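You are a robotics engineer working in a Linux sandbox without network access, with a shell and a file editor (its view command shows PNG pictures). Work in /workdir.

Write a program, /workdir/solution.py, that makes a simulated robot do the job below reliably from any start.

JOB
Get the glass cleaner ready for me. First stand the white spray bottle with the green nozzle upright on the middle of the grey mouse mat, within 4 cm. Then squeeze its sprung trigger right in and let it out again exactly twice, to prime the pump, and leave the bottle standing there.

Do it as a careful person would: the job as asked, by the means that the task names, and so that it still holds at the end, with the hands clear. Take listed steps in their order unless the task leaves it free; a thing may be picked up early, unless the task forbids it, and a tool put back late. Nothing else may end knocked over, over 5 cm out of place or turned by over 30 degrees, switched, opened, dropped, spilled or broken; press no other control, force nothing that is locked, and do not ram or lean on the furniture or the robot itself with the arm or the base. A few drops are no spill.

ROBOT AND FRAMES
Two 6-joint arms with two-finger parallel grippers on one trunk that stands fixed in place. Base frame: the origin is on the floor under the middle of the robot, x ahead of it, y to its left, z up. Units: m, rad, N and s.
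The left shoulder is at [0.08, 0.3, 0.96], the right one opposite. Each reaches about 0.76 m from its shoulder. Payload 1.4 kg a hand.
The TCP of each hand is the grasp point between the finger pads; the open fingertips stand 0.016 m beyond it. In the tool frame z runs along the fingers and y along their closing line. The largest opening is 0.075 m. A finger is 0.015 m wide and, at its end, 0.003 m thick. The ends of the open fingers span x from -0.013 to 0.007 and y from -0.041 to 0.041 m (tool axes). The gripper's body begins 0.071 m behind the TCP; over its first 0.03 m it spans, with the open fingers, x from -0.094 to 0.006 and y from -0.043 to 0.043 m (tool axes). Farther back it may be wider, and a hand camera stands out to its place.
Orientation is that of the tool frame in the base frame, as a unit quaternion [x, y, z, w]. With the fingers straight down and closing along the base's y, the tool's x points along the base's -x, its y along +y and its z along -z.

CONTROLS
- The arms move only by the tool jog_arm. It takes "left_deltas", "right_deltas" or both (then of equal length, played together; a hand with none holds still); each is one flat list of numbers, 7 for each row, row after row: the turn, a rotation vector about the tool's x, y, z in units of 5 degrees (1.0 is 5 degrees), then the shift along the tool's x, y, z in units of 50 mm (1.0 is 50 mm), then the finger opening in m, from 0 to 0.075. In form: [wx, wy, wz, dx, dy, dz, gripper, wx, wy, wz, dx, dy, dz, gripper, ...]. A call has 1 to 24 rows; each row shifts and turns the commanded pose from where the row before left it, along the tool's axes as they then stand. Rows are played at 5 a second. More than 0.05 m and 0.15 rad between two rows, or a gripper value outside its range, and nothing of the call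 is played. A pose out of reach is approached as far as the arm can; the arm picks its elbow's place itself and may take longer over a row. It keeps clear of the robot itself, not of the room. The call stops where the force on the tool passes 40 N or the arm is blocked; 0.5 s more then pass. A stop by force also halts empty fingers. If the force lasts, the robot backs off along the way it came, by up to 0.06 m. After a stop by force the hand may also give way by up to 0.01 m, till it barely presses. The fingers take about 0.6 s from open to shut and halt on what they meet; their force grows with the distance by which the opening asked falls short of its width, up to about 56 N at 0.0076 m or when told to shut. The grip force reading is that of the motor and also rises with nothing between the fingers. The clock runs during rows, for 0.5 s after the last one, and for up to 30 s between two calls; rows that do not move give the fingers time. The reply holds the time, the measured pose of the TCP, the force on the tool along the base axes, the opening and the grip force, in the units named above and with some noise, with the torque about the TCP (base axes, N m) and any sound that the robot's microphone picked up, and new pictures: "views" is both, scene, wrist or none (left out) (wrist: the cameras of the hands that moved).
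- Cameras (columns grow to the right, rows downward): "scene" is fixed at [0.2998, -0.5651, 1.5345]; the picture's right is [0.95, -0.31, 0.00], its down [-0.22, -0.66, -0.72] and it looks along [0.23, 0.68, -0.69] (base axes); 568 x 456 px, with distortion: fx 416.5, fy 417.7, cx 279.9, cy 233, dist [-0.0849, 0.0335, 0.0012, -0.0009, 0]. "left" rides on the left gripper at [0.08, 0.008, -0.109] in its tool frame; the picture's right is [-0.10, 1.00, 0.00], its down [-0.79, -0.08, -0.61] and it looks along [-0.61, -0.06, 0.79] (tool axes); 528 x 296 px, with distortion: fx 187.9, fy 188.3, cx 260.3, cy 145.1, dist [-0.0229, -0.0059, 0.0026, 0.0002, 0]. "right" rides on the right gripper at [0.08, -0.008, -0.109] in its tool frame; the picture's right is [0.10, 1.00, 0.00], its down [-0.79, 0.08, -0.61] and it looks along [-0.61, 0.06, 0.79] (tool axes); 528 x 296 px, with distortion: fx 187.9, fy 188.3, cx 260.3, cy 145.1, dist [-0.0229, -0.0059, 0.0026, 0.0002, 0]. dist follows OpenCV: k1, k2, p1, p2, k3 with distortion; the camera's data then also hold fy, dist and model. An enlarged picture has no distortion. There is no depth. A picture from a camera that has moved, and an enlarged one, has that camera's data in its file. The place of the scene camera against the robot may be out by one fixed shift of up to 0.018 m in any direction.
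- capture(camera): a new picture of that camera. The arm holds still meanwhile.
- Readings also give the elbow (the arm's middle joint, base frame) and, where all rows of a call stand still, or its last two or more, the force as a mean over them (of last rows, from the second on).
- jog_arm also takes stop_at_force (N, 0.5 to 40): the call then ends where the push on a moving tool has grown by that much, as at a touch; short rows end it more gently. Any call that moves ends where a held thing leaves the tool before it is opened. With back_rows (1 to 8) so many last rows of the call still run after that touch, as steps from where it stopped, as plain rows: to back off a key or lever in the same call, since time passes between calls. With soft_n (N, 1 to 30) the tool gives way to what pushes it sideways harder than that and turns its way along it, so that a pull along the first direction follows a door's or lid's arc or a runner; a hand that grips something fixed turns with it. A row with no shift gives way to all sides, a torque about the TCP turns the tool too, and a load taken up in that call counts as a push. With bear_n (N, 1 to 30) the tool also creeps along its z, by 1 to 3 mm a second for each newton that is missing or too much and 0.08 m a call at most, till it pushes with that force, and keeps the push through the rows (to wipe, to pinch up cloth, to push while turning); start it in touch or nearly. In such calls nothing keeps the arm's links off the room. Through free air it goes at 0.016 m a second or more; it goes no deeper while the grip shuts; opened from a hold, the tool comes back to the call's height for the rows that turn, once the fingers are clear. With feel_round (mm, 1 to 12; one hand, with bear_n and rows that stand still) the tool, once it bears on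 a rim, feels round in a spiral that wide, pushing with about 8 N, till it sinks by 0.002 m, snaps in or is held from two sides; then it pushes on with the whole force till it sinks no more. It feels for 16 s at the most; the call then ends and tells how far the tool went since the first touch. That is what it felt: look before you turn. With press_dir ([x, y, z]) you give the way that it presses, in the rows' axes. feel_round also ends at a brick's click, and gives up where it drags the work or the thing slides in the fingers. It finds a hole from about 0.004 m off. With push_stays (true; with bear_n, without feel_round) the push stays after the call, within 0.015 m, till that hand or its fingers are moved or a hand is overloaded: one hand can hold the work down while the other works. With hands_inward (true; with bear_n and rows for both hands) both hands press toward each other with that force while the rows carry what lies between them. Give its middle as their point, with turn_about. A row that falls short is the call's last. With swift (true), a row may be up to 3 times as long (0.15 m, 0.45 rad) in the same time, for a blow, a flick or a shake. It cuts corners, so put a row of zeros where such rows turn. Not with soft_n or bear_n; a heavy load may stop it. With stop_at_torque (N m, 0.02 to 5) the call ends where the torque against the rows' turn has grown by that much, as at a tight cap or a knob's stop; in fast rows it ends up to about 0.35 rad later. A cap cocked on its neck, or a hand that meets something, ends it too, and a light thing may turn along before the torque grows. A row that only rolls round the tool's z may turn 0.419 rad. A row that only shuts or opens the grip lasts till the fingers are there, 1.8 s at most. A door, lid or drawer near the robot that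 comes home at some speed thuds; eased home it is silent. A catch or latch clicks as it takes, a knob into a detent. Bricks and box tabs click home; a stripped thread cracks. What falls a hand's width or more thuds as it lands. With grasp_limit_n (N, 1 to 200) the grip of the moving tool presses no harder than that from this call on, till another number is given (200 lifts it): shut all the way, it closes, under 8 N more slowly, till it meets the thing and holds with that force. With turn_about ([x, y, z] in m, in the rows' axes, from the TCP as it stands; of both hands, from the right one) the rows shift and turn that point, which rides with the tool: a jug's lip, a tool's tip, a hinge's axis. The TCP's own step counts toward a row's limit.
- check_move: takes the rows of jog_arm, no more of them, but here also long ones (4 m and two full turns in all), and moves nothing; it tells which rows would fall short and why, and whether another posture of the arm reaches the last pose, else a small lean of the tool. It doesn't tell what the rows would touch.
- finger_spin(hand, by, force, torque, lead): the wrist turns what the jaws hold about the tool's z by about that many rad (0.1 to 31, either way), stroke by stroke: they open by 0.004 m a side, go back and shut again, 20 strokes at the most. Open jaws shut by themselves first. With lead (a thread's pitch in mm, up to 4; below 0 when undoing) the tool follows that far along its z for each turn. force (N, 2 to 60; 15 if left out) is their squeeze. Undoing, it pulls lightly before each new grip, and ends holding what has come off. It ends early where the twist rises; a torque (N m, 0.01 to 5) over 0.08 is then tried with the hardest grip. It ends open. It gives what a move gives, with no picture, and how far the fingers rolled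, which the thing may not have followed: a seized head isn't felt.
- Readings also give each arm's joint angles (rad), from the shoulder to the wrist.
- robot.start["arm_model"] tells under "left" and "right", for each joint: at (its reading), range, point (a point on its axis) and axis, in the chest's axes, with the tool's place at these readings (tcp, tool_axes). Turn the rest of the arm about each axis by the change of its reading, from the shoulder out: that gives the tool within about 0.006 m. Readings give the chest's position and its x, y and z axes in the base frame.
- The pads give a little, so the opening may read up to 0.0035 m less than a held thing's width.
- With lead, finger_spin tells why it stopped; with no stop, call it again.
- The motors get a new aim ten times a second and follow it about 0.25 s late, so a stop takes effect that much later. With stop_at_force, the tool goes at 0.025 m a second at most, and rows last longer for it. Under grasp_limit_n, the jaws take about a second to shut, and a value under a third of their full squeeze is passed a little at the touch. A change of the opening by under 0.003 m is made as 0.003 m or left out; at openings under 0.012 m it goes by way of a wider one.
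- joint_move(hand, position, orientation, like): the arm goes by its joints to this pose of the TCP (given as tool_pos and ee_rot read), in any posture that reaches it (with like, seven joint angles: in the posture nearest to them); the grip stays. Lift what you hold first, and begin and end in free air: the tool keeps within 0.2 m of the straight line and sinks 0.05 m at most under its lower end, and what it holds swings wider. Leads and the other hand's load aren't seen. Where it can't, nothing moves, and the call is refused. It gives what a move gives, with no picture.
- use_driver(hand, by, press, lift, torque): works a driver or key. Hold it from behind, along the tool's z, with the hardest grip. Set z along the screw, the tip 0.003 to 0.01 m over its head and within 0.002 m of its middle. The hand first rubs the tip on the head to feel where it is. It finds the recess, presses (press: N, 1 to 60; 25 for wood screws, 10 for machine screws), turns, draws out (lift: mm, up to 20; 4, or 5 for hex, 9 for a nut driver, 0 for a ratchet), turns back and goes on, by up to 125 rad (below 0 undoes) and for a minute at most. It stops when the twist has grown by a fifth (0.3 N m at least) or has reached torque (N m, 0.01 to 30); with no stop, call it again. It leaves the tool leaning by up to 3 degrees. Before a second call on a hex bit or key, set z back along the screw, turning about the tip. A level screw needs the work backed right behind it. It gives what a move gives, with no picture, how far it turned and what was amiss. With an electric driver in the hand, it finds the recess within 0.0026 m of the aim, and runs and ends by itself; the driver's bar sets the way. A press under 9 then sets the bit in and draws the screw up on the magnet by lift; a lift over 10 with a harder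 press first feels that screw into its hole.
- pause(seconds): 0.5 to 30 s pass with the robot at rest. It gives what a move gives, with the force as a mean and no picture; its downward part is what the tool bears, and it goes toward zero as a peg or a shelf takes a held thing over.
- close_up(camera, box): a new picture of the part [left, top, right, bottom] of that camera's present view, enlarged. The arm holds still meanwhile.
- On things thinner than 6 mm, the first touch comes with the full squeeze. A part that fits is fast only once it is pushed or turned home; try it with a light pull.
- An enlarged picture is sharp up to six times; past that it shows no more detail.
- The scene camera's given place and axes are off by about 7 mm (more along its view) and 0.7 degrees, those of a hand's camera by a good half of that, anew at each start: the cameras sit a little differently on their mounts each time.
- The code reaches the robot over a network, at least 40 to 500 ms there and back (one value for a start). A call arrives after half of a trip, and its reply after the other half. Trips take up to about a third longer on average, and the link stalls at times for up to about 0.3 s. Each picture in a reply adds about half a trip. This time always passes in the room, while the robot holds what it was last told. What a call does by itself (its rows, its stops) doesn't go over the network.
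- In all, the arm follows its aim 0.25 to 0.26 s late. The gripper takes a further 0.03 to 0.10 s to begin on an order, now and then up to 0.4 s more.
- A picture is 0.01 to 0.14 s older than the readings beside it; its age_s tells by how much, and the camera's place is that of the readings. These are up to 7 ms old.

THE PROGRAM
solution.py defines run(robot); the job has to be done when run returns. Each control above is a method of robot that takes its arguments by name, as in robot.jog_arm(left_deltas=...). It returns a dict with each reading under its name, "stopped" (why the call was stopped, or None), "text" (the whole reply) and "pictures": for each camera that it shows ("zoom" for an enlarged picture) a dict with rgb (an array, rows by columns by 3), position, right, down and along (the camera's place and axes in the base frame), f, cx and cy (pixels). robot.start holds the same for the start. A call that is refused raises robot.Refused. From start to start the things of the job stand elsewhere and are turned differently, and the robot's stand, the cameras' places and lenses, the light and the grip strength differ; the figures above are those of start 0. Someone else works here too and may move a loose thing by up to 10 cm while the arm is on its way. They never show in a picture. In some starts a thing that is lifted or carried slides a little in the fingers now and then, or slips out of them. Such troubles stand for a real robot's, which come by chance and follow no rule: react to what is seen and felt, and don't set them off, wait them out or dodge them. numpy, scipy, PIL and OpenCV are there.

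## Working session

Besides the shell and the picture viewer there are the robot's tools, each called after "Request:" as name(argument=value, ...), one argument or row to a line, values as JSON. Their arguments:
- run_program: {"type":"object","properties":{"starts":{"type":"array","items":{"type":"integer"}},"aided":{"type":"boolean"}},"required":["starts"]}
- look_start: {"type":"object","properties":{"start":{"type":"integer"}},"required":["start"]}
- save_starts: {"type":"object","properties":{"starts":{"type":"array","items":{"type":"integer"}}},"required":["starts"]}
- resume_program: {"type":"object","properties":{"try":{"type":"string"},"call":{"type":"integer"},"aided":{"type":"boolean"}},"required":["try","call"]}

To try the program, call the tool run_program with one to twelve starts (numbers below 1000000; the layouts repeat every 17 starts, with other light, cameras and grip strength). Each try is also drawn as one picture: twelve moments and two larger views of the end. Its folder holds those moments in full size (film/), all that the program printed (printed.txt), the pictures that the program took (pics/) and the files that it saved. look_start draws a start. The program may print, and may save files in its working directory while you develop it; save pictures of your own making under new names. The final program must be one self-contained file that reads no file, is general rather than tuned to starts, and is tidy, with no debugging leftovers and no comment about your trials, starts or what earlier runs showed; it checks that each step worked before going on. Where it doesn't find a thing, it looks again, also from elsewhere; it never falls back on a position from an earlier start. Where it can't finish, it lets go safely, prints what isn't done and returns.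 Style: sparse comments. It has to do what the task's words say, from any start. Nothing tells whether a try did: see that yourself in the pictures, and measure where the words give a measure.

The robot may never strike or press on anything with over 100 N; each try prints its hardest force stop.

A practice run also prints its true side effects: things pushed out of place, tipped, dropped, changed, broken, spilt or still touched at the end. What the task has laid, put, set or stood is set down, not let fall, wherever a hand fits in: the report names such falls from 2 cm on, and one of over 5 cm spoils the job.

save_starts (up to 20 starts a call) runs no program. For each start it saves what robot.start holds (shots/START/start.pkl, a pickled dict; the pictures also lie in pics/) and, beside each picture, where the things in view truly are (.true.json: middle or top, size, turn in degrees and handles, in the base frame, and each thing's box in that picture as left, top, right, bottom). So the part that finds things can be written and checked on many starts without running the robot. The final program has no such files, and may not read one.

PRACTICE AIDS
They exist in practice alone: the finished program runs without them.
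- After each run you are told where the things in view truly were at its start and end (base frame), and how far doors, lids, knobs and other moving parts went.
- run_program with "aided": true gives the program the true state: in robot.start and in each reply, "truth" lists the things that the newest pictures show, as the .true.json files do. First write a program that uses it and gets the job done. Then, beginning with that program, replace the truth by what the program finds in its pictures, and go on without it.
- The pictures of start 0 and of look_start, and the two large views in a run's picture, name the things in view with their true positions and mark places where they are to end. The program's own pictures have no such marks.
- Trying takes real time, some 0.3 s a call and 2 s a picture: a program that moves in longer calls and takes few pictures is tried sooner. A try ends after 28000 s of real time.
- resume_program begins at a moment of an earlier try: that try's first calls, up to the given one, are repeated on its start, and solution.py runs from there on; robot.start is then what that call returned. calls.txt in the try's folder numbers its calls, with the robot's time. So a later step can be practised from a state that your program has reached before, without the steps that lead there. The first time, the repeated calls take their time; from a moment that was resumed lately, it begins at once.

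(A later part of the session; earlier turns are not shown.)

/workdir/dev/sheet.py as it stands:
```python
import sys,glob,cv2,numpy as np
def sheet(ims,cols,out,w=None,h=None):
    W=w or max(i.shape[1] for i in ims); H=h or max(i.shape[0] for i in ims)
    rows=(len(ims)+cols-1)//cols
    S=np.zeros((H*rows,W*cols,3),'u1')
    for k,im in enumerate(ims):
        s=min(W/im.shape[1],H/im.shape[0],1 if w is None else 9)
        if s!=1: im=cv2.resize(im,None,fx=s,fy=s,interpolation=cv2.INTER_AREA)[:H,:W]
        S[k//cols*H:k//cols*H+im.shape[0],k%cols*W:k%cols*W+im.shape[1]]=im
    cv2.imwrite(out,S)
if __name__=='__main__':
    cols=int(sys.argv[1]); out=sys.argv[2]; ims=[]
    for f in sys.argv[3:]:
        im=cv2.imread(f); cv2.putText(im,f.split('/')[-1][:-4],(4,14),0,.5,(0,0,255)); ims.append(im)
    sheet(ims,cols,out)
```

View /workdir/pics/a.png

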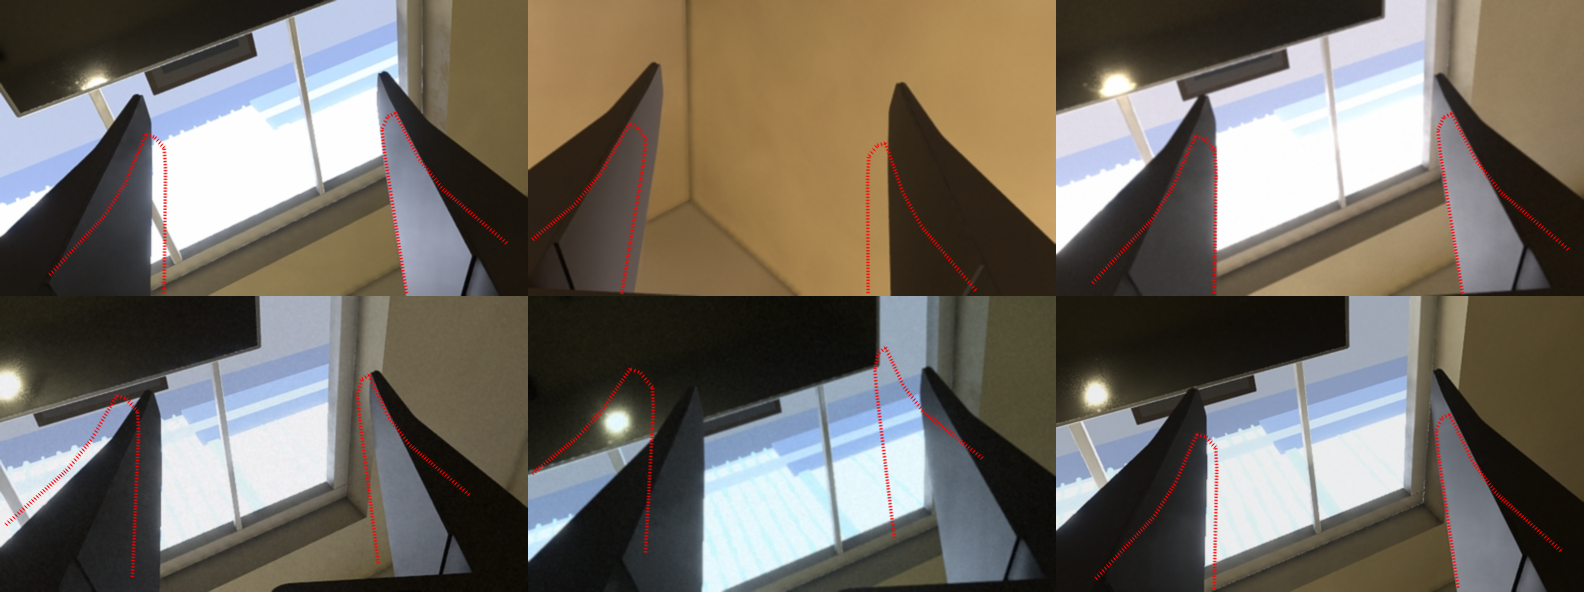

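View /workdir/pics/b.png

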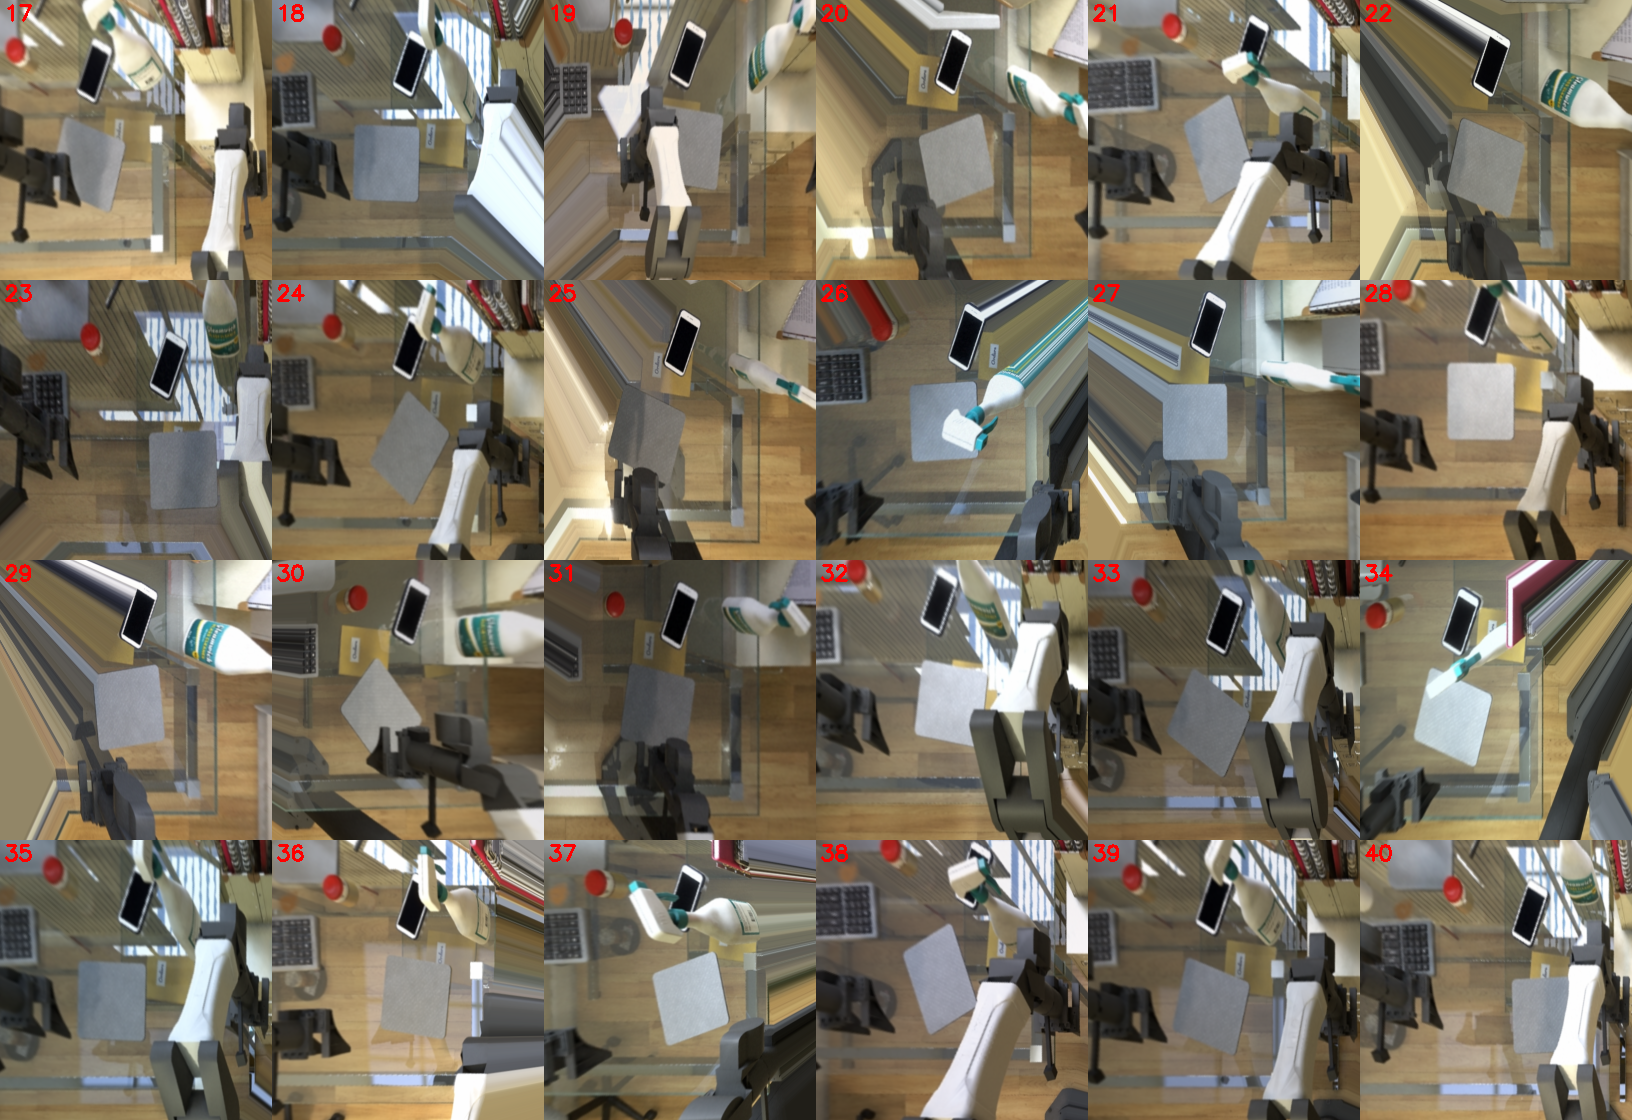

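```bash
cd /workdir && ls -la . src dev && cat src/00_head.py src/10_view.py
```

```text
.:
total 40
drwxr-xr-x  8 agent agent 4096 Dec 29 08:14 .
drwxr-xr-x 22 root  root  4096 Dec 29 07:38 ..
drwxr-xr-x  2 agent agent 4096 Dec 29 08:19 dev
drwxr-xr-x  2 agent agent 4096 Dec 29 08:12 pics
drwxr-xr-x 19 agent agent 4096 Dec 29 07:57 runs
drwxr-xr-x 59 agent agent 4096 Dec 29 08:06 shots
-rw-r--r--  1 agent agent 5924 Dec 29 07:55 solution.py
drwxr-xr-x  2 agent agent 4096 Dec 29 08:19 src
drwxr-xr-x  3 agent agent 4096 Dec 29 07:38 start0

dev:
total 33596
drwxr-xr-x 2 agent agent     4096 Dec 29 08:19 .
drwxr-xr-x 8 agent agent     4096 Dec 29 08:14 ..
-rw-r--r-- 1 agent agent     2094 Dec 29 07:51 arm0.py
-rw-r--r-- 1 agent agent      862 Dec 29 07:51 e1.py
-rw-r--r-- 1 agent agent     1751 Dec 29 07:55 e2.py
-rw-r--r-- 1 agent agent     1554 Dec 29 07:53 fing.py
-rw-r--r-- 1 agent agent      534 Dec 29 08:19 finger.json
-rw-r--r-- 1 agent agent     2365 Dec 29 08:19 fitfing.py
-rw-r--r-- 1 agent agent     2947 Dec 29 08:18 fitmodel.py
-rw-r--r-- 1 agent agent 34326261 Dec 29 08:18 fits.pkl
-rw-r--r-- 1 agent agent     2079 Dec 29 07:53 kin.py
-rw-r--r-- 1 agent agent     1720 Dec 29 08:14 lib.py
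-rw-r--r-- 1 agent agent     1169 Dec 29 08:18 params.json
-rw-r--r-- 1 agent agent     1062 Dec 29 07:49 reach.py
-rw-r--r-- 1 agent agent     1560 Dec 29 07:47 rect.py
-rw-r--r-- 1 agent agent      731 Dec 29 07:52 sheet.py
-rw-r--r-- 1 agent agent     1000 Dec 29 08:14 t_near.py
-rw-r--r-- 1 agent agent      466 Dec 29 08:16 t_teal.py
-rw-r--r-- 1 agent agent      377 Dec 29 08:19 t_top.py

src:
total 36
drwxr-xr-x 2 agent agent 4096 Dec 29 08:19 .
drwxr-xr-x 8 agent agent 4096 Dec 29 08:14 ..
-rw-r--r-- 1 agent agent 1215 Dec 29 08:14 00_head.py
-rw-r--r-- 1 agent agent 4592 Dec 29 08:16 10_view.py
-rw-r--r-- 1 agent agent 9753 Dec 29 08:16 20_bottle.py
-rw-r--r-- 1 agent agent 2249 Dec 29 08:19 30_fingers.py
"""Stand the spray bottle on the mouse mat and prime its pump with two squeezes."""
from functools import lru_cache

import cv2
import numpy as np
from scipy.spatial import ConvexHull
from scipy.spatial.transform import Rotation

MM = 0.001
DEG = np.pi / 180
DESK = 0.80
MAT_SIZE = np.array([0.23, 0.19])
MAT_TOP = DESK + 0.003
OPEN = 0.075


class Trouble(Exception):
    """A step did not work."""


# ---------------------------------------------------------------- geometry

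def rot(vector):
    return cv2.Rodrigues(np.asarray(vector, float))[0]


def rotvec(R):
    return Rotation.from_matrix(R).as_rotvec()


def frame(R=np.eye(3), p=(0, 0, 0)):
    T = np.eye(4)
    T[:3, :3], T[:3, 3] = R, p
    return T


def inverse(T):
    return frame(T[:3, :3].T, -T[:3, :3].T @ T[:3, 3])


def apply(T, points):
    return np.asarray(points) @ T[:3, :3].T + T[:3, 3]


def shifted(T, offset):
    return frame(T[:3, :3], T[:3, 3] + offset)


def unit(v):
    return v / (np.linalg.norm(v, axis=-1, keepdims=True) + 1e-12)


def wrap(angle):
    return (angle + np.pi) % (2 * np.pi) - np.pi


def heading(v):
    return np.arctan2(v[1], v[0])


def gap(a, b):
    return float(np.hypot(a[0] - b[0], a[1] - b[1]))


# ---------------------------------------------------------------- pictures

def camera_pose(picture):
    axes = np.array([picture["right"], picture["down"], picture["along"]]).T
    return frame(Rotation.from_matrix(axes).as_matrix(), picture["position"])


class View:
    """A picture without distortion, with the camera's pose."""

    def __init__(self, picture, pose=None):
        self.f = np.array([picture["f"], picture.get("fy", picture["f"])], float)
        self.centre = np.array([picture["cx"], picture["cy"]], float)
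        self.pose = camera_pose(picture) if pose is None else pose
        self.eye = self.pose[:3, 3]
        rgb = np.asarray(picture["rgb"], np.uint8)
        if picture.get("dist") is not None:
            K = np.array([[self.f[0], 0, self.centre[0]], [0, self.f[1], self.centre[1]], [0, 0, 1]])
            rgb = cv2.undistort(rgb, K, np.asarray(picture["dist"], float))
        self.size = np.array(rgb.shape[1::-1])
        self.rgb = cv2.GaussianBlur(rgb.astype(np.float32), (0, 0), 0.7)
        r, g, b = cv2.split(np.log(self.rgb + 10))
        green = [g - (1 - k) * r - k * b for k in (0.22, 0.42)]
        green = np.minimum(*(x - np.median(x) for x in green))
        self.teal = np.clip((green - 0.04) / 0.12, 0, 1) * (self.rgb[..., 0] < 225)

    def project(self, points):
        local = apply(inverse(self.pose), points)
        return self.centre + self.f * local[..., :2] / np.maximum(local[..., 2:], 1e-3)

    def rays(self, pixels):
        flat = (np.asarray(pixels, float) - self.centre) / self.f
        return unit(np.concatenate([flat, np.ones_like(flat[..., :1])], -1) @ self.pose[:3, :3].T)

    def scale(self, point):
        """Pixels per metre at a point."""
        return self.f[0] / max(apply(inverse(self.pose), point)[2], 0.02)

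    def shows(self, pixels):
        return np.all((pixels > 2) & (pixels < self.size - 3), axis=-1)


def sample(image, pixels):
    return cv2.remap(image, pixels.astype(np.float32), None, cv2.INTER_LINEAR, borderMode=cv2.BORDER_REPLICATE)


def find_edges(view, pixels, normals, teal_side, reach):
    """Offset along each normal to the best edge, and how clear that edge is (0 to 1)."""
    steps = np.arange(-reach - 3, reach + 4)
    line = pixels[:, None] + steps[:, None] * normals[:, None]
    colour, teal = sample(view.rgb, line), sample(view.teal, line)
    change = np.linalg.norm(colour[:, 4:-2] - colour[:, 2:-4], axis=-1)
    contrast = change / (colour[:, 3:-3].mean(-1) + 25)
    fall = np.clip((teal[:, :-6] - teal[:, 6:]) * teal_side[:, None], 0, 1)
    strength = np.where(teal_side[:, None] != 0, fall * np.tanh(contrast * 4), np.tanh(contrast * 5))
    padded = np.pad(change, ((0, 0), (1, 1)), constant_values=np.inf)
    peak = (change >= padded[:, :-2]) & (change > padded[:, 2:])
    score = strength * peak * np.exp(-0.7 * (steps[3:-3] / reach) ** 2)
    rows, best = np.arange(len(pixels)), np.clip(score.argmax(1), 1, 2 * reach - 1)
    a, b, c = (change[rows, best + k] for k in (-1, 0, 1))
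    fine = np.clip(0.5 * (c - a) / np.maximum(2 * b - a - c, 1e-3), -0.5, 0.5)
    return best - reach + fine, (strength * peak)[rows, best]


def fit_edges(view, outline, pose, prior, about, spread, reaches):
    """Move a model until its outline lies on the picture's edges; returns the pose and the share that fits."""
    share = 0.0
    for reach in reaches:
        points, normals, teal_side, weight = outline(pose)
        if len(points) < 12:
            return pose, 0.0
        pixels = view.project(apply(pose, points))
        offsets, clarity = find_edges(view, pixels, normals, teal_side, reach)
        targets = pixels + offsets[:, None] * normals
        for _ in range(4):
            world, pivot = apply(pose, points), apply(pose, about)
            pixels = view.project(world)
            miss = ((targets - pixels) * normals).sum(1)
            slope = np.stack([((view.project(world + 1e-5 * e) - pixels) * normals).sum(1) for e in np.eye(3)], 1) / 1e-5
            J = np.hstack([slope, np.cross(world - pivot, slope)])
            w = 0.3 * weight * clarity / (1 + (miss / (0.25 * reach)) ** 2) / max(1.0, 0.1 * reach) ** 2
            drift = np.r_[apply(prior, about) - pivot, rotvec(prior[:3, :3] @ pose[:3, :3].T)]
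            step = np.linalg.solve((J.T * w) @ J + np.diag(spread ** -2.0), (J.T * w) @ miss + drift / spread ** 2)
            R = rot(step[3:]) @ pose[:3, :3]
            pose = frame(R, pivot + step[:3] - R @ about)
        share = np.average(clarity / (1 + (miss / 1.5) ** 4), weights=weight)
    return pose, share
```

```bash
cd /workdir && cat src/20_bottle.py src/30_fingers.py; cat dev/params.json
```

```text
# ---------------------------------------------------------------- the bottle
# Its frame: origin under the neck, x the way the nozzle points, z up.

COLLAR = np.array([0, 0, 0.216])
PIVOT = np.array([0.0355, 0, 0.248])
STROKE = 20 * DEG


class Solid:
    """A convex part; edges of weight 0 only hide what lies behind."""

    def __init__(self, points, teal=False, weight=1.0):
        hull = ConvexHull(points)
        self.points, self.teal, self.weight = points[hull.vertices], teal, weight
        self.planes = np.unique(hull.equations.round(6), axis=0)


def rings(*levels):
    t = np.arange(24) * np.pi / 12
    return MM * np.vstack([np.c_[a * np.cos(t), b * np.sin(t), np.full(24, h)] for h, a, b in levels])


def slab(profile, half, bevel):
    profile = np.array(profile, float)
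    along = unit(np.roll(profile, -1, 0) - profile)
    inner = profile + 1.4 * bevel * unit(along - np.roll(along, 1, 0))
    layers = [(profile, half - bevel), (profile, bevel - half), (inner, half), (inner, -half)]
    return MM * np.vstack([np.c_[p[:, 0], np.full(len(p), y), p[:, 1]] for p, y in layers])


#PARTS
def parts_from(P, pull=0.0):
    hinge = frame(p=PIVOT) @ frame(rot([0, pull, 0])) @ frame(p=-PIVOT)
    g = lambda *names: [(P[n + 'u'], P[n + 'h']) for n in names]
    return [
        Solid(rings((P['c0'], P['cr'], P['cr']), (P['c1'], P['cr'], P['cr'])), teal=True),
        Solid(rings((P['c1'], P['sr'], P['sr']), (241, P['sr'], P['sr'])), teal=True, weight=0.5),
        Solid(apply(hinge, slab(g('t0', 't1', 'k1', 'k0'), P['tw'], 0.6)), teal=True),
        Solid(apply(hinge, slab(g('k0', 'k1') + [(P['p1'], 246), (P['p0'], 244)], P['tw'], 0.6)), teal=True),
        Solid(slab([(45, P['n0']), (P['nu'], P['n0']), (P['nu'], P['n1']), (45, P['n1'])], P['nw'], 0.6), teal=True),
        Solid(slab(g('a', 'b', 'c', 'd', 'e', 'f', 'g'), P['hw'], P['hb']), weight=0.6),
        Solid(slab(g('a', 'g', 'i', 'j'), P['hw'], P['hb']), weight=0.6),
        Solid(rings((P['e0'], P['er'], P['er']), (P['c0'], P['er'], P['er'])), weight=0.6),
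        Solid(rings((P['s0'], P['sa0'], P['sb0']), (P['s1'], P['sa1'], P['sb1']), (P['e0'], P['er'], P['er'])), weight=0.3),
        Solid(rings((0, 53, 29), (100, 53, 29), (P['s0'], P['sa0'], P['sb0'])), weight=0.0),
    ]
PARAMS = dict(c0=207, c1=225, cr=16.5, sr=11, t0u=39.5, t0h=198, t1u=44.5, t1h=198, k1u=47, k1h=217, k0u=40, k0h=217, p1=39, p0=32, tw=6,
    n0=251, n1=266, nu=58.5, nw=7.5, au=-14, ah=239, bu=13, bh=239, cu=45, ch=248, du=45, dh=269, eu=-24, eh=267, fu=-30, fh=262, gu=-32, gh=256,
    iu=-39, ih=231, ju=-33, jh=227, hw=12, hb=1.5, e0=182, er=13, s0=118, sa0=47, sb0=27, s1=150, sa1=30, sb1=20)
import json, os
if os.path.exists('/workdir/dev/params.json'): PARAMS.update(json.load(open('/workdir/dev/params.json')))
@lru_cache(None)
def bottle_parts(pull=0.0):
    return parts_from(PARAMS, pull)
#END


def first_hit(parts, view, pose, pixels):
    """Index of the part seen at each pixel, or -1."""
    eye = apply(inverse(pose), view.eye)
    rays = (view.rays(pixels) @ pose[:3, :3]).astype(np.float32)
    nearest, index = np.full(rays.shape[:-1], np.inf), np.full(rays.shape[:-1], -1)
    for i, part in enumerate(parts):
        planes = part.planes.astype(np.float32)
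        rate = rays @ planes[:, :3].T + np.float32(1e-9)
        t = -(planes[:, :3] @ eye + planes[:, 3]).astype(np.float32) / rate
        enter, leave = np.where(rate < 0, t, 0).max(-1), np.where(rate > 0, t, np.inf).min(-1)
        hit = (enter < leave) & (enter < nearest)
        nearest[hit], index[hit] = enter[hit], i
    return index


def teal_parts(parts):
    return np.array([part.teal for part in parts] + [False])


def silhouette(parts, view, pose):
    """Model points on the visible outlines, with their normals, teal side and weight."""
    scale = view.scale(apply(pose, COLLAR))
    points, normals, owner = [], [], []
    for i, part in enumerate(parts):
        if not part.weight:
            continue
        pixels = view.project(apply(pose, part.points))
        ring = cv2.convexHull(pixels.astype(np.float32), returnPoints=False).ravel()
        ring = np.r_[ring, ring[0]]
        sides = np.diff(pixels[ring], axis=0)
        run = np.r_[0, np.cumsum(np.linalg.norm(sides, axis=1))]
        spacing = max(1.5, 1.6 * MM * scale)
        at = np.arange(spacing / 2, run[-1], spacing)
        k = np.searchsorted(run, at) - 1
        t = ((at - run[k]) / (run[k + 1] - run[k]))[:, None]
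        points.append(part.points[ring[k]] * (1 - t) + part.points[ring[k + 1]] * t)
        normals.append(unit(sides[k])[:, ::-1] * [1, -1])
        owner.append(np.full(len(at), i))
    points, normals, owner = np.vstack(points), np.vstack(normals), np.concatenate(owner)
    pixels = view.project(apply(pose, points))
    inner, outer = first_hit(parts, view, pose, np.stack([pixels - s * scale * MM * normals for s in (0.5, -1.0)]))
    teal = teal_parts(parts)
    teal_side = teal[inner].astype(int) - teal[outer]
    keep = (inner == owner) & ((teal_side != 0) | (outer < 0)) & view.shows(pixels)
    weight = np.array([part.weight for part in parts])[owner]
    return points[keep], normals[keep], teal_side[keep], weight[keep]


def head_patch(view, pose, margin=0):
    """A grid of pixels, about 2.5 mm apart, that covers the head."""
    collar = apply(pose, COLLAR)
    step = 2.5 * MM * view.scale(collar)
    ticks = np.arange(-30 - margin, 31 + margin) * step
    return view.project(collar) + np.stack(np.meshgrid(ticks, ticks), -1), step


def teal_overlap(parts, view, pose):
    grid, _ = head_patch(view, pose)
    shown = view.shows(grid)
    model, seen = teal_parts(parts)[first_hit(parts, view, pose, grid)] * shown, sample(view.teal, grid) * shown
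    return 2 * (model * seen).sum() / (model.sum() + seen.sum() + 5)


def refine_bottle(view, pose, prior, spread, parts, rough=True):
    """Fit the bottle to the picture; returns its pose and a mark from 0 to 1."""
    scale = view.scale(apply(pose, COLLAR))
    reaches = [max(3, int(r * MM * scale)) for r in ((6, 6, 4, 4, 2.5, 2.5, 1.5, 1.5) if rough else (3, 2, 1.5, 1.5))]
    pose, share = fit_edges(view, lambda T: silhouette(parts, view, T), pose, prior, COLLAR, spread, reaches)
    return pose, (share + teal_overlap(parts, view, pose)) / 2


def upright(collar, yaw):
    return frame(rot([0, 0, yaw]), collar - COLLAR)


def match_head(view, collar, yaws, zooms):
    """Coarse guesses, best first, for a bottle whose collar is near a point."""
    parts = bottle_parts()
    teal = teal_parts(parts)
    grid, _ = head_patch(view, upright(collar, 0))
    wide, step = head_patch(view, upright(collar, 0), margin=7)
    middle = view.project(collar)
    blurred = cv2.GaussianBlur(view.teal, (0, 0), 0.5 * step)
    seen = [sample(blurred, middle + (wide - middle) * zoom) for zoom in zooms]
    guesses = []
    for yaw in yaws:
        model = teal[first_hit(parts, view, upright(collar, yaw), grid)].astype(np.float32)
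        model = cv2.GaussianBlur(model, (0, 0), 0.6)
        for zoom, patch in zip(zooms, seen):
            _, mark, _, at = cv2.minMaxLoc(cv2.matchTemplate(patch, model, cv2.TM_CCORR_NORMED))
            ray = view.rays(middle + (np.array(at) - 7) * step * zoom)
            guesses.append((mark, upright(view.eye + ray * np.linalg.norm(collar - view.eye) / zoom, yaw)))
    return sorted(guesses, key=lambda g: -g[0])


def teal_blobs(view):
    """The thickest spot of each teal patch, with its radius, biggest first."""
    mask = (view.teal > 0.45).astype(np.uint8)
    count, labels = cv2.connectedComponents(mask)
    depth = cv2.distanceTransform(cv2.morphologyEx(mask, cv2.MORPH_CLOSE, np.ones((3, 3), np.uint8)), cv2.DIST_L2, 5)
    blobs = []
    for i in range(1, count):
        here = np.where(labels == i, depth, 0)
        blobs.append((np.argwhere(here > 0.95 * here.max())[0, ::-1].astype(float), float(here.max())))
    return sorted((b for b in blobs if b[1] > 1.8), key=lambda b: -b[1])


def best_bottle(view, collars, zooms, spread):
    yaws = np.arange(-180, 180, 15) * DEG
    guesses = sorted((g for c in collars for g in match_head(view, c, yaws, zooms)), key=lambda g: -g[0])
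    picked = []
    for mark, pose in guesses:
        if mark > 0.75 * guesses[0][0] and len(picked) < 5 and all(
                abs(wrap(heading(pose[:, 0]) - heading(p[:, 0]))) > 20 * DEG or gap(pose[:, 3], p[:, 3]) > 0.06
                for p in picked):
            picked.append(pose)
    fits = [refine_bottle(view, pose, pose, spread, bottle_parts()) for pose in picked]
    return max(fits, key=lambda fit: fit[1], default=(None, 0.0))


def on_desk(point):
    return 0.25 < point[0] < 0.95 and abs(point[1]) < 0.65


def bottle_from_afar(view):
    """The standing bottle in a picture of the scene camera."""
    collars = []
    for pixel, radius in teal_blobs(view):
        ray = view.rays(pixel)
        collar = view.eye + ray * (DESK + COLLAR[2] - view.eye[2]) / min(ray[2], -0.05)
        if on_desk(collar) and 5 * MM < radius / view.scale(collar) < 22 * MM:
            collars.append(collar)
    return best_bottle(view, collars[:8], [1.0], np.array([0.05, 0.05, 0.002, DEG, DEG, 1]))


NEAR_SPREAD = np.array([0.05, 0.05, 0.05, 4 * DEG, 4 * DEG, 1])


def bottle_from_near(view):
    """The standing bottle in a picture of a hand's camera."""
    collars = []
    for pixel, radius in teal_blobs(view)[:3]:
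        ray = view.rays(pixel)
        collar = view.eye + ray * view.f[0] * 0.011 / radius / (ray @ view.pose[:3, 2])
        if abs(collar[2] - DESK - COLLAR[2]) < 0.15 and np.linalg.norm(collar - view.eye) < 0.8:
            collars.append(collar)
    return best_bottle(view, collars, 1.12 ** np.arange(-3, 7), NEAR_SPREAD)


# ---------------------------------------------------------------- the fingers
# A finger's outline as its camera sees it, in the tool frame, with y counted from the inner face.

#FING
FINGER = np.array([(6.5, 19, -42), (6.5, 11.5, -24), (6.5, 6, -8), (6.5, 4.5, 3), (6.5, 2.8, 15), (6, 0.3, 16), (-4, 0, 16),
                   (-9, 0, 12), (-26, 0, -8), (-43, 0, -28)]) * MM
if os.path.exists('/workdir/dev/finger.json'): FINGER = np.array(json.load(open('/workdir/dev/finger.json')))
#END


def finger_outlines(opening):
    return [(FINGER + [0, opening / 2, 0]) * [1, side, 1] for side in (1, -1)]


def finger_edges(view, pose, opening):
    points, normals = [], []
    for chain, side in zip(finger_outlines(opening), (1, -1)):
        pixels = view.project(apply(pose, chain))
        for i, along in enumerate(np.diff(pixels, axis=0)):
            n = max(2, int(np.linalg.norm(along) / 3))
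            points.append(np.linspace(chain[i], chain[i + 1], 2 * n + 1)[1::2])
            normals.append(np.tile(side * unit(along)[::-1] * [1, -1], (n, 1)))
    points, normals = np.vstack(points), np.vstack(normals)
    keep = view.shows(view.project(apply(pose, points)))
    return points[keep], normals[keep], np.zeros(keep.sum()), np.ones(keep.sum())


def fingers_in(view, opening):
    """Where the fingers are in a view posed in the tool frame, and the share of their outline that fits."""
    points, normals, _, _ = finger_edges(view, np.eye(4), opening)
    pixels, tips = view.project(points), np.array([0, 0, 0.01])
    scale = view.scale(tips)
    light = cv2.GaussianBlur(np.log(view.rgb[..., :2].mean(-1) + 15), (0, 0), 0.4 * MM * scale)
    ticks = np.arange(-12, 12.1, 0.6) * MM * scale
    shifts = np.stack(np.meshgrid(ticks, ticks), -1).reshape(-1, 1, 2)
    outside, inside = (sample(light, pixels + shifts + s * MM * scale * normals) for s in (1, -1))
    shift = shifts[np.tanh(4 * (outside - inside)).mean(1).argmax(), 0]
    pose = frame(p=view.pose[:3, :2] @ shift / scale)
    reaches = [max(3, int(r * MM * scale)) for r in (3, 2.5, 2, 1.5, 1, 1)]
    spread = np.array([0.004] * 3 + [0.4 * DEG] * 3)
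    return fit_edges(view, lambda T: finger_edges(view, T, opening), pose, np.eye(4), view.eye, spread, reaches)


{"c0": 207.54129856182053, "c1": 225.6438043086467, "cr": 16.496454667727548, "sr": 10.743919407020696, "t0u": 39.36089670100467, "t0h": 200.0699093316058, "t1u": 43.74884923194886, "t1h": 200.67603747205746, "k1u": 47.02566049395764, "k1h": 218.3051534300195, "k0u": 39.640079219266674, "k0h": 219.5393657954573, "p1": 40.52353510119981, "p0": 31.094512606615783, "tw": 6.5612233762605, "n0": 252.15775662529586, "n1": 267.1123425371773, "nu": 57.83164086811648, "nw": 7.842477279055373, "au": -14.861531351666146, "ah": 239.00231575262293, "bu": 11.681108148067752, "bh": 239.5871558424412, "cu": 44.0665524257857, "ch": 249.95447023041646, "du": 42.525636979107034, "dh": 269.63022889226653, "eu": -24.24058061278287, "eh": 265.42864415915034, "fu": -31.49501419979731, "fh": 259.1933294926899, "gu": -34.02553938080704, "gh": 253.0392832258335, "iu": -39.13731279502407, "ih": 229.5603217408782, "ju": -33.53973732097158, "jh": 224.95433808984117, "hw": 11.261427435564846, "hb": -0.27431939416726014, "e0": 180.59947262417202, "er": 13.854825019814474, "s0": 118, "sa0": 47, "sb0": 27, "s1": 150.06445951033783, "sa1": 27.80702705707855, "sb1": 19.976802496146455}
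```

```bash
cd /workdir && cat dev/lib.py dev/fitfing.py dev/kin.py dev/arm0.py dev/e2.py; nproc
```

```text
import glob,pickle,json,time,sys
exec(''.join(open(f).read() for f in sorted(glob.glob('/workdir/src/*.py'))))
from sheet import sheet
np.set_printoptions(precision=3,suppress=True,linewidth=170)
def truth_pose(b):
    nz=np.radians(b['yaw']+180); n=np.array([np.cos(nz),np.sin(nz),0]); p=np.array(b['centre'])-0.003*n; p[2]-=.135
    return frame(rot([0,0,nz]),p)
def draw(view,pose,parts=None,half=None,out=340,flip=False):
    im=np.clip(255*(view.rgb/255)**.8,0,255).astype('u1')[...,::-1].copy()
    if pose is None: return cv2.resize(im,(out,out))
    c=apply(pose,COLLAR); half=half or 0.075*view.scale(c); m=view.project(c); k=out/(2*half)
    A=np.array([[k,0,out/2-k*m[0]],[0,k,out/2-k*m[1]]]); im=cv2.warpAffine(im,A,(out,out),flags=cv2.INTER_CUBIC)
    P,N,S,W=silhouette(parts or bottle_parts(),view,pose)
    for p,s in zip(view.project(apply(pose,P)),S):
        q=(p-m)*k+out/2; cv2.circle(im,(int(q[0]*16),int(q[1]*16)),12,(0,0,255) if s else (255,0,255),-1,cv2.LINE_AA,4)
    return im[::-1,::-1].copy() if flip else im
def logs(tag):
    for f in sorted(glob.glob('/workdir/runs/005_*/log.pkl')):
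        d=pickle.load(open(f,'rb'))
        for e in d['log']:
            if e['tag']==tag: yield f.split('/')[3][9:],e,d
def shots():
    for i in sorted(int(p.split('/')[-1]) for p in glob.glob('/workdir/shots/*')):
        s=pickle.load(open(f'/workdir/shots/{i}/start.pkl','rb')); T={}
        for c in ['scene','left','right']:
            for t in json.load(open(f'/workdir/shots/{i}/pics/000_{c}.true.json'))['things']: T.setdefault(t['name'],t)
        yield i,s,T
def perr(pose,true):
    return np.r_[(apply(pose,COLLAR)-apply(true,COLLAR))*1000,np.degrees(rotvec(pose[:3,:3]@true[:3,:3].T))]
from lib import *
import lib
L=[(n,e) for n,e,d in logs('fing')]
Ms={s:[inverse(e['T'])@camera_pose(e['pic']) for n,e in L if e['side']==s] for s in ('left','right')}
M={s:frame(Rotation.from_matrix([m[:3,:3] for m in v]).mean().as_matrix(),np.mean([m[:3,3] for m in v],0)) for s,v in Ms.items()}
for s in M: print(s,M[s][:3,3]*1000,np.std([m[:3,3] for m in Ms[s]],0)*1000,np.degrees(rotvec(M[s][:3,:3])))
views=[View(e['pic'],M[e['side']]) for n,e in L]
free=[(i,1) for i in range(5)]+[(i,0) for i in range(5,10)]+[(4,2),(5,2),(6,2),(2,2),(5,1)]
F0=lib.FINGER.copy(); spread=np.array([0.003]*3+[0.3*DEG]*3)
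for it in range(8):
    H=np.eye(len(free))/(2*MM)**2; g=np.array([F0[f]-lib.FINGER[f] for f in free])/(2*MM)**2; sh=[];E=[]
    for v in views:
        T,s=fingers_in(v,.075); sh.append(s); E.append(np.r_[apply(T,[0,0,0])*1000,np.degrees(rotvec(T[:3,:3]))])
        pts,n,side,w=finger_edges(v,T,.075); px=v.project(apply(T,pts)); off,cl=find_edges(v,px,n,side,6)
        W=apply(T,pts); sl=np.stack([((v.project(W+1e-5*e)-px)*n).sum(1) for e in np.eye(3)],1)/1e-5
        J=np.hstack([sl,np.cross(W-apply(T,v.eye),sl)])
        q=pts.copy(); sg=np.sign(q[:,1]); q[:,1]=np.abs(q[:,1])-.0375; F=lib.FINGER; D=np.diff(F,axis=0)
        t=np.clip(((q[:,None]-F[:-1])*D).sum(-1)/(D*D).sum(-1),0,1); k=np.linalg.norm(F[:-1]+t[...,None]*D-q[:,None],axis=-1).argmin(1); t=t[np.arange(len(k)),k]
        Jp=np.stack([((k==i)*(1-t)+(k==i-1)*t)*sl[:,a]*(sg if a==1 else 1) for i,a in free],1)
        ww=.3*cl/(1+(off/1.5)**2); drift=np.r_[v.eye-apply(T,v.eye),-rotvec(T[:3,:3])]
        A=(J.T*ww)@J+np.diag(spread**-2.); B=(J.T*ww)@Jp; ga=(J.T*ww)@off+drift/spread**2
        H+=(Jp.T*ww)@Jp-B.T@np.linalg.solve(A,B); g+=(Jp.T*ww)@off-B.T@np.linalg.solve(A,ga)
    d=np.linalg.solve(H,g)
    for f,x in zip(free,d): lib.FINGER[f]+=x
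print(np.round(sh,2)); E=np.array(E); print(E[::2].mean(0),E[1::2].mean(0),E.std(0)); print((lib.FINGER*1000).round(1).tolist())
json.dump(lib.FINGER.tolist(),open('finger.json','w'))
ims=[]
for v in [views[i] for i in (0,1,6,16,18,20)]:
    T,s=fingers_in(v,.075); im=v.rgb[...,::-1].astype('u1').copy(); pts,n,_,_=finger_edges(v,T,.075)
    for p,m in zip(v.project(apply(T,pts)),n): cv2.line(im,tuple((p*16).astype(int)),tuple(((p+3*m)*16).astype(int)),(0,0,255),1,cv2.LINE_AA,4)
    ims.append(im)
sheet(ims,3,'../pics/a.png')
import pickle
import numpy as np, cv2
from scipy.spatial.transform import Rotation as Rot
np.set_printoptions(precision=4,suppress=True,linewidth=160)

def frame(R=np.eye(3), p=(0, 0, 0)):
    T = np.eye(4); T[:3, :3] = R; T[:3, 3] = p
    return T
def inv(T):
    return frame(T[:3, :3].T, -T[:3, :3].T @ T[:3, 3])
def rot(v):
    return cv2.Rodrigues(np.asarray(v, float))[0]
def rotvec(R):
    return Rot.from_matrix(R).as_rotvec()
def level(yaw, pitch=0.0):
    return rot([0, 0, yaw]) @ rot([0, np.pi / 2 + pitch, 0])

class Kin:
    def __init__(s, start, side):
        m = start['arm_model'][side]
        s.at = np.array(m['at']); s.lo, s.hi = np.array(m['range']).T
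        s.pt = np.array(m['point']) + start['chest position']; s.ax = np.array(m['axis'])
        s.T0 = frame(Rot.from_matrix(np.array(m['tool_axes']).T).as_matrix(), np.array(m['tcp']) + start['chest position'])
    def fk(s, q):
        T = np.eye(4); P = []; A = []
        for i in range(7):
            P.append(T[:3, :3] @ s.pt[i] + T[:3, 3]); A.append(T[:3, :3] @ s.ax[i])
            R = rot(s.ax[i] * (q[i] - s.at[i]))
            T = T @ frame(R, s.pt[i] - R @ s.pt[i])
        return T @ s.T0, np.array(P), np.array(A)
    def ik(s, T, q):
        q = np.array(q, float)
        for _ in range(60):
            F, P, A = s.fk(q)
            e = np.r_[T[:3, 3] - F[:3, 3], 0.2 * rotvec(T[:3, :3] @ F[:3, :3].T)]
            if np.linalg.norm(e) < 2e-4: return q
            J = np.vstack([np.cross(A, F[:3, 3] - P).T, 0.2 * A.T])
            d = J.T @ np.linalg.solve(J @ J.T + 1e-4 * np.eye(6), e)
            q = np.clip(q + d * min(1, 0.4 / np.abs(d).max()), s.lo, s.hi)
        return None
def proj(p,X):
    d=np.array(X)-p['position']; z=d@p['along']; x=d@p['right']/z; y=d@p['down']/z
    if 'dist' in p:
        r2=x*x+y*y; k=p['dist']; s=1+k[0]*r2+k[1]*r2*r2
        x,y=x*s+2*k[2]*x*y+k[3]*(r2+2*x*x), y*s+k[2]*(r2+2*y*y)+2*k[3]*x*y
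    return p['cx']+p['f']*x, p['cy']+p.get('fy',p['f'])*y
def camT(p):
    return frame(np.array([p['right'],p['down'],p['along']]).T,p['position'])

class Arm:
    def __init__(s, robot, side):
        s.robot, s.side = robot, side
        s.kin = Kin(robot.start, side); s.r = robot.start; s.grip = 0.075
    def get(s, k): return np.array(s.r[s.side + '_' + k])
    @property
    def q(s): return s.get('joint angles')
    @property
    def T(s):
        p = s.get('tool_pos'); return frame(Rot.from_quat(s.get('ee_rot')).as_matrix(), p)
    def play(s, poses, grips=None, **kw):
        rows = []
        for i, (A, B) in enumerate(zip(poses, poses[1:])):
            D = inv(A) @ B
            rows.append([*(rotvec(D[:3, :3]) / np.radians(5)), *(D[:3, 3] / 0.05), s.grip if grips is None else grips[i]])
        for i in range(0, len(rows), 24):
            s.r = s.robot.jog_arm(**{s.side + '_deltas': [float(v) for r in rows[i:i + 24] for v in r]}, **kw)
            if s.r['stopped']: print('STOP', s.r['stopped']); break
        return s.r
    def swing(s, T):
        q0 = s.q; q1 = s.kin.ik(T, [0, .8, 0, 1.6, -.5, 1.57, 0])
        n = int(np.abs(q1 - q0).max() / 0.08) + 1
        s.play([s.kin.fk(q0 + (q1 - q0) * t)[0] for t in np.linspace(0, 1, n + 1)])
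    def line(s, T, step=0.02, **kw):
        A = s.T; w = rotvec(A[:3, :3].T @ T[:3, :3]); d = T[:3, 3] - A[:3, 3]
        n = int(max(np.linalg.norm(d) / step, np.linalg.norm(w) / 0.08)) + 1
        return s.play([frame(A[:3, :3] @ rot(w * t), A[:3, 3] + d * t) for t in np.linspace(0, 1, n + 1)], **kw)
    def err(s, T):
        return np.r_[(s.T[:3, 3] - T[:3, 3]) * 1000, np.degrees(rotvec(s.T[:3, :3] @ T[:3, :3].T))]
    def show(s, T, tag=''):
        print(tag, 't', s.r['clock'], 'err', np.round(s.err(T), 1), 'F', s.get('wrist_force'), 'w', s.get('grip_width'), s.get('finger_force'))
    def fingers(s, w, n=2, **kw):
        s.grip = w; return s.play([s.T] * (n + 1), **kw)
def zoom(robot, cam, pic, X, half):
    u, v = proj(pic, X); H, W = pic['rgb'].shape[:2]
    hw = half; hh = half * H / W
    u = np.clip(u, hw, W - hw); v = np.clip(v, hh, H - hh)
    return robot.close_up(camera=cam, box=[float(u - hw), float(v - hh), float(u + hw), float(v + hh)])

def run(robot):
    Tr={t['name']:t for t in robot.start['truth']}
    b=Tr['spray bottle']; nz=np.radians(b['yaw']+180); n=np.array([np.cos(nz),np.sin(nz),0])
    axis=np.array(b['centre'])-0.003*n; axis[2]=0.8
    arms={s:Arm(robot,s) for s in ('left','right')}; log=[]
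    sc=robot.start['pictures']['scene']
    def rec(tag,a,r): log.append(dict(tag=tag,side=a and a.side,T=a and a.T,q=a and a.q,w=a and a.get('grip_width'),pic=list(r['pictures'].values())[0]))
    park={}
    for s,sg,yaw in (('left',1,25),('right',-1,-45)):
        a=arms[s]; R=level(np.radians(yaw)); park[s]=frame(R,np.array([.06,.3*sg,1.03])+.39*R[:,2])
        a.swing(park[s]); a.show(park[s],'park'); print(a.q)
        rec('fing',a,robot.close_up(camera=s,box=[150,90,370,214]))
    rec('scene',None,robot.capture(camera='scene'))
    rec('scenez',None,zoom(robot,'scene',sc,axis+[0,0,.2],60))
    for s,sg in (('right',-1),('left',1)):
        a=arms[s]
        rad=np.arctan2(axis[1]-.3*sg,axis[0]-.06)
        first=True
        for dy,back in ([(0,.14),(-.6,.07),(.55,.06)] if s=='right' else [(0,.16),(.45,.12)]):
            R=level(rad+dy); T=frame(R,axis+[0,0,.2]-back*R[:,2])
            if a.kin.ik(T,[0,.8,0,1.6,-.5,1.57,0]) is None: continue
            if first: a.swing(T); first=False
            else: a.line(T)
            a.line(T); a.show(T,'go')
            p=dict(robot.start['pictures'][s]); M=inv(frame(Rot.from_quat(robot.start[s+'_ee_rot']).as_matrix(),robot.start[s+'_tool_pos']))@camT(p)
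            C=a.T@M; p.update(position=C[:3,3],right=C[:3,0],down=C[:3,1],along=C[:3,2])
            rec('near',a,zoom(robot,s,p,axis+[0,0,.2],130))
        a.swing(park[s])
    pickle.dump(dict(log=log,truth=Tr,start=robot.start),open('log.pkl','wb'))
2
```

```bash
cd /workdir && rm dev/finger.json && sed -i 's/normals.append(np.tile(side \* unit(along)\[::-1\] \* \[1, -1\], (n, 1)))/normals.append(np.tile(side * unit(along)[::-1] * [-1, 1], (n, 1)))/' src/30_fingers.py && cd dev && time python3 fitfing.py
```

```text
left [  81.13     8.236 -109.406] [0.14  0.703 0.683] [-28.396 -31.363  91.772]
right [  81.514   -8.031 -109.51 ] [0.345 0.288 0.128] [-30.53  -27.731  81.101]
[0.98 0.97 0.92 1.   0.92 1.   0.94 0.99 0.98 0.91 0.95 0.99 0.93 0.99 0.98 0.98 0.95 0.95 0.93 0.94 0.97 0.92]
[-0.207 -0.47  -0.536  0.07  -0.021 -0.066] [ 1.721 -0.817 -0.813  0.006 -0.035  0.106] [3.284 2.644 3.587 0.209 0.149 0.149]
[[6.5, 19.2, -42.0], [6.5, 11.7, -24.0], [6.5, 6.7, -12.0], [6.5, 4.1, 3.0], [6.5, 1.9, 14.8], [4.6, 0.0, 16.4], [-4.9, 0.0, 16.6], [-10.4, 0.0, 12.0], [-25.2, 0.0, -8.0], [-37.7, 0.0, -28.0]]
real	0m11.805s
user	0m12.267s
sys	0m0.486s
```

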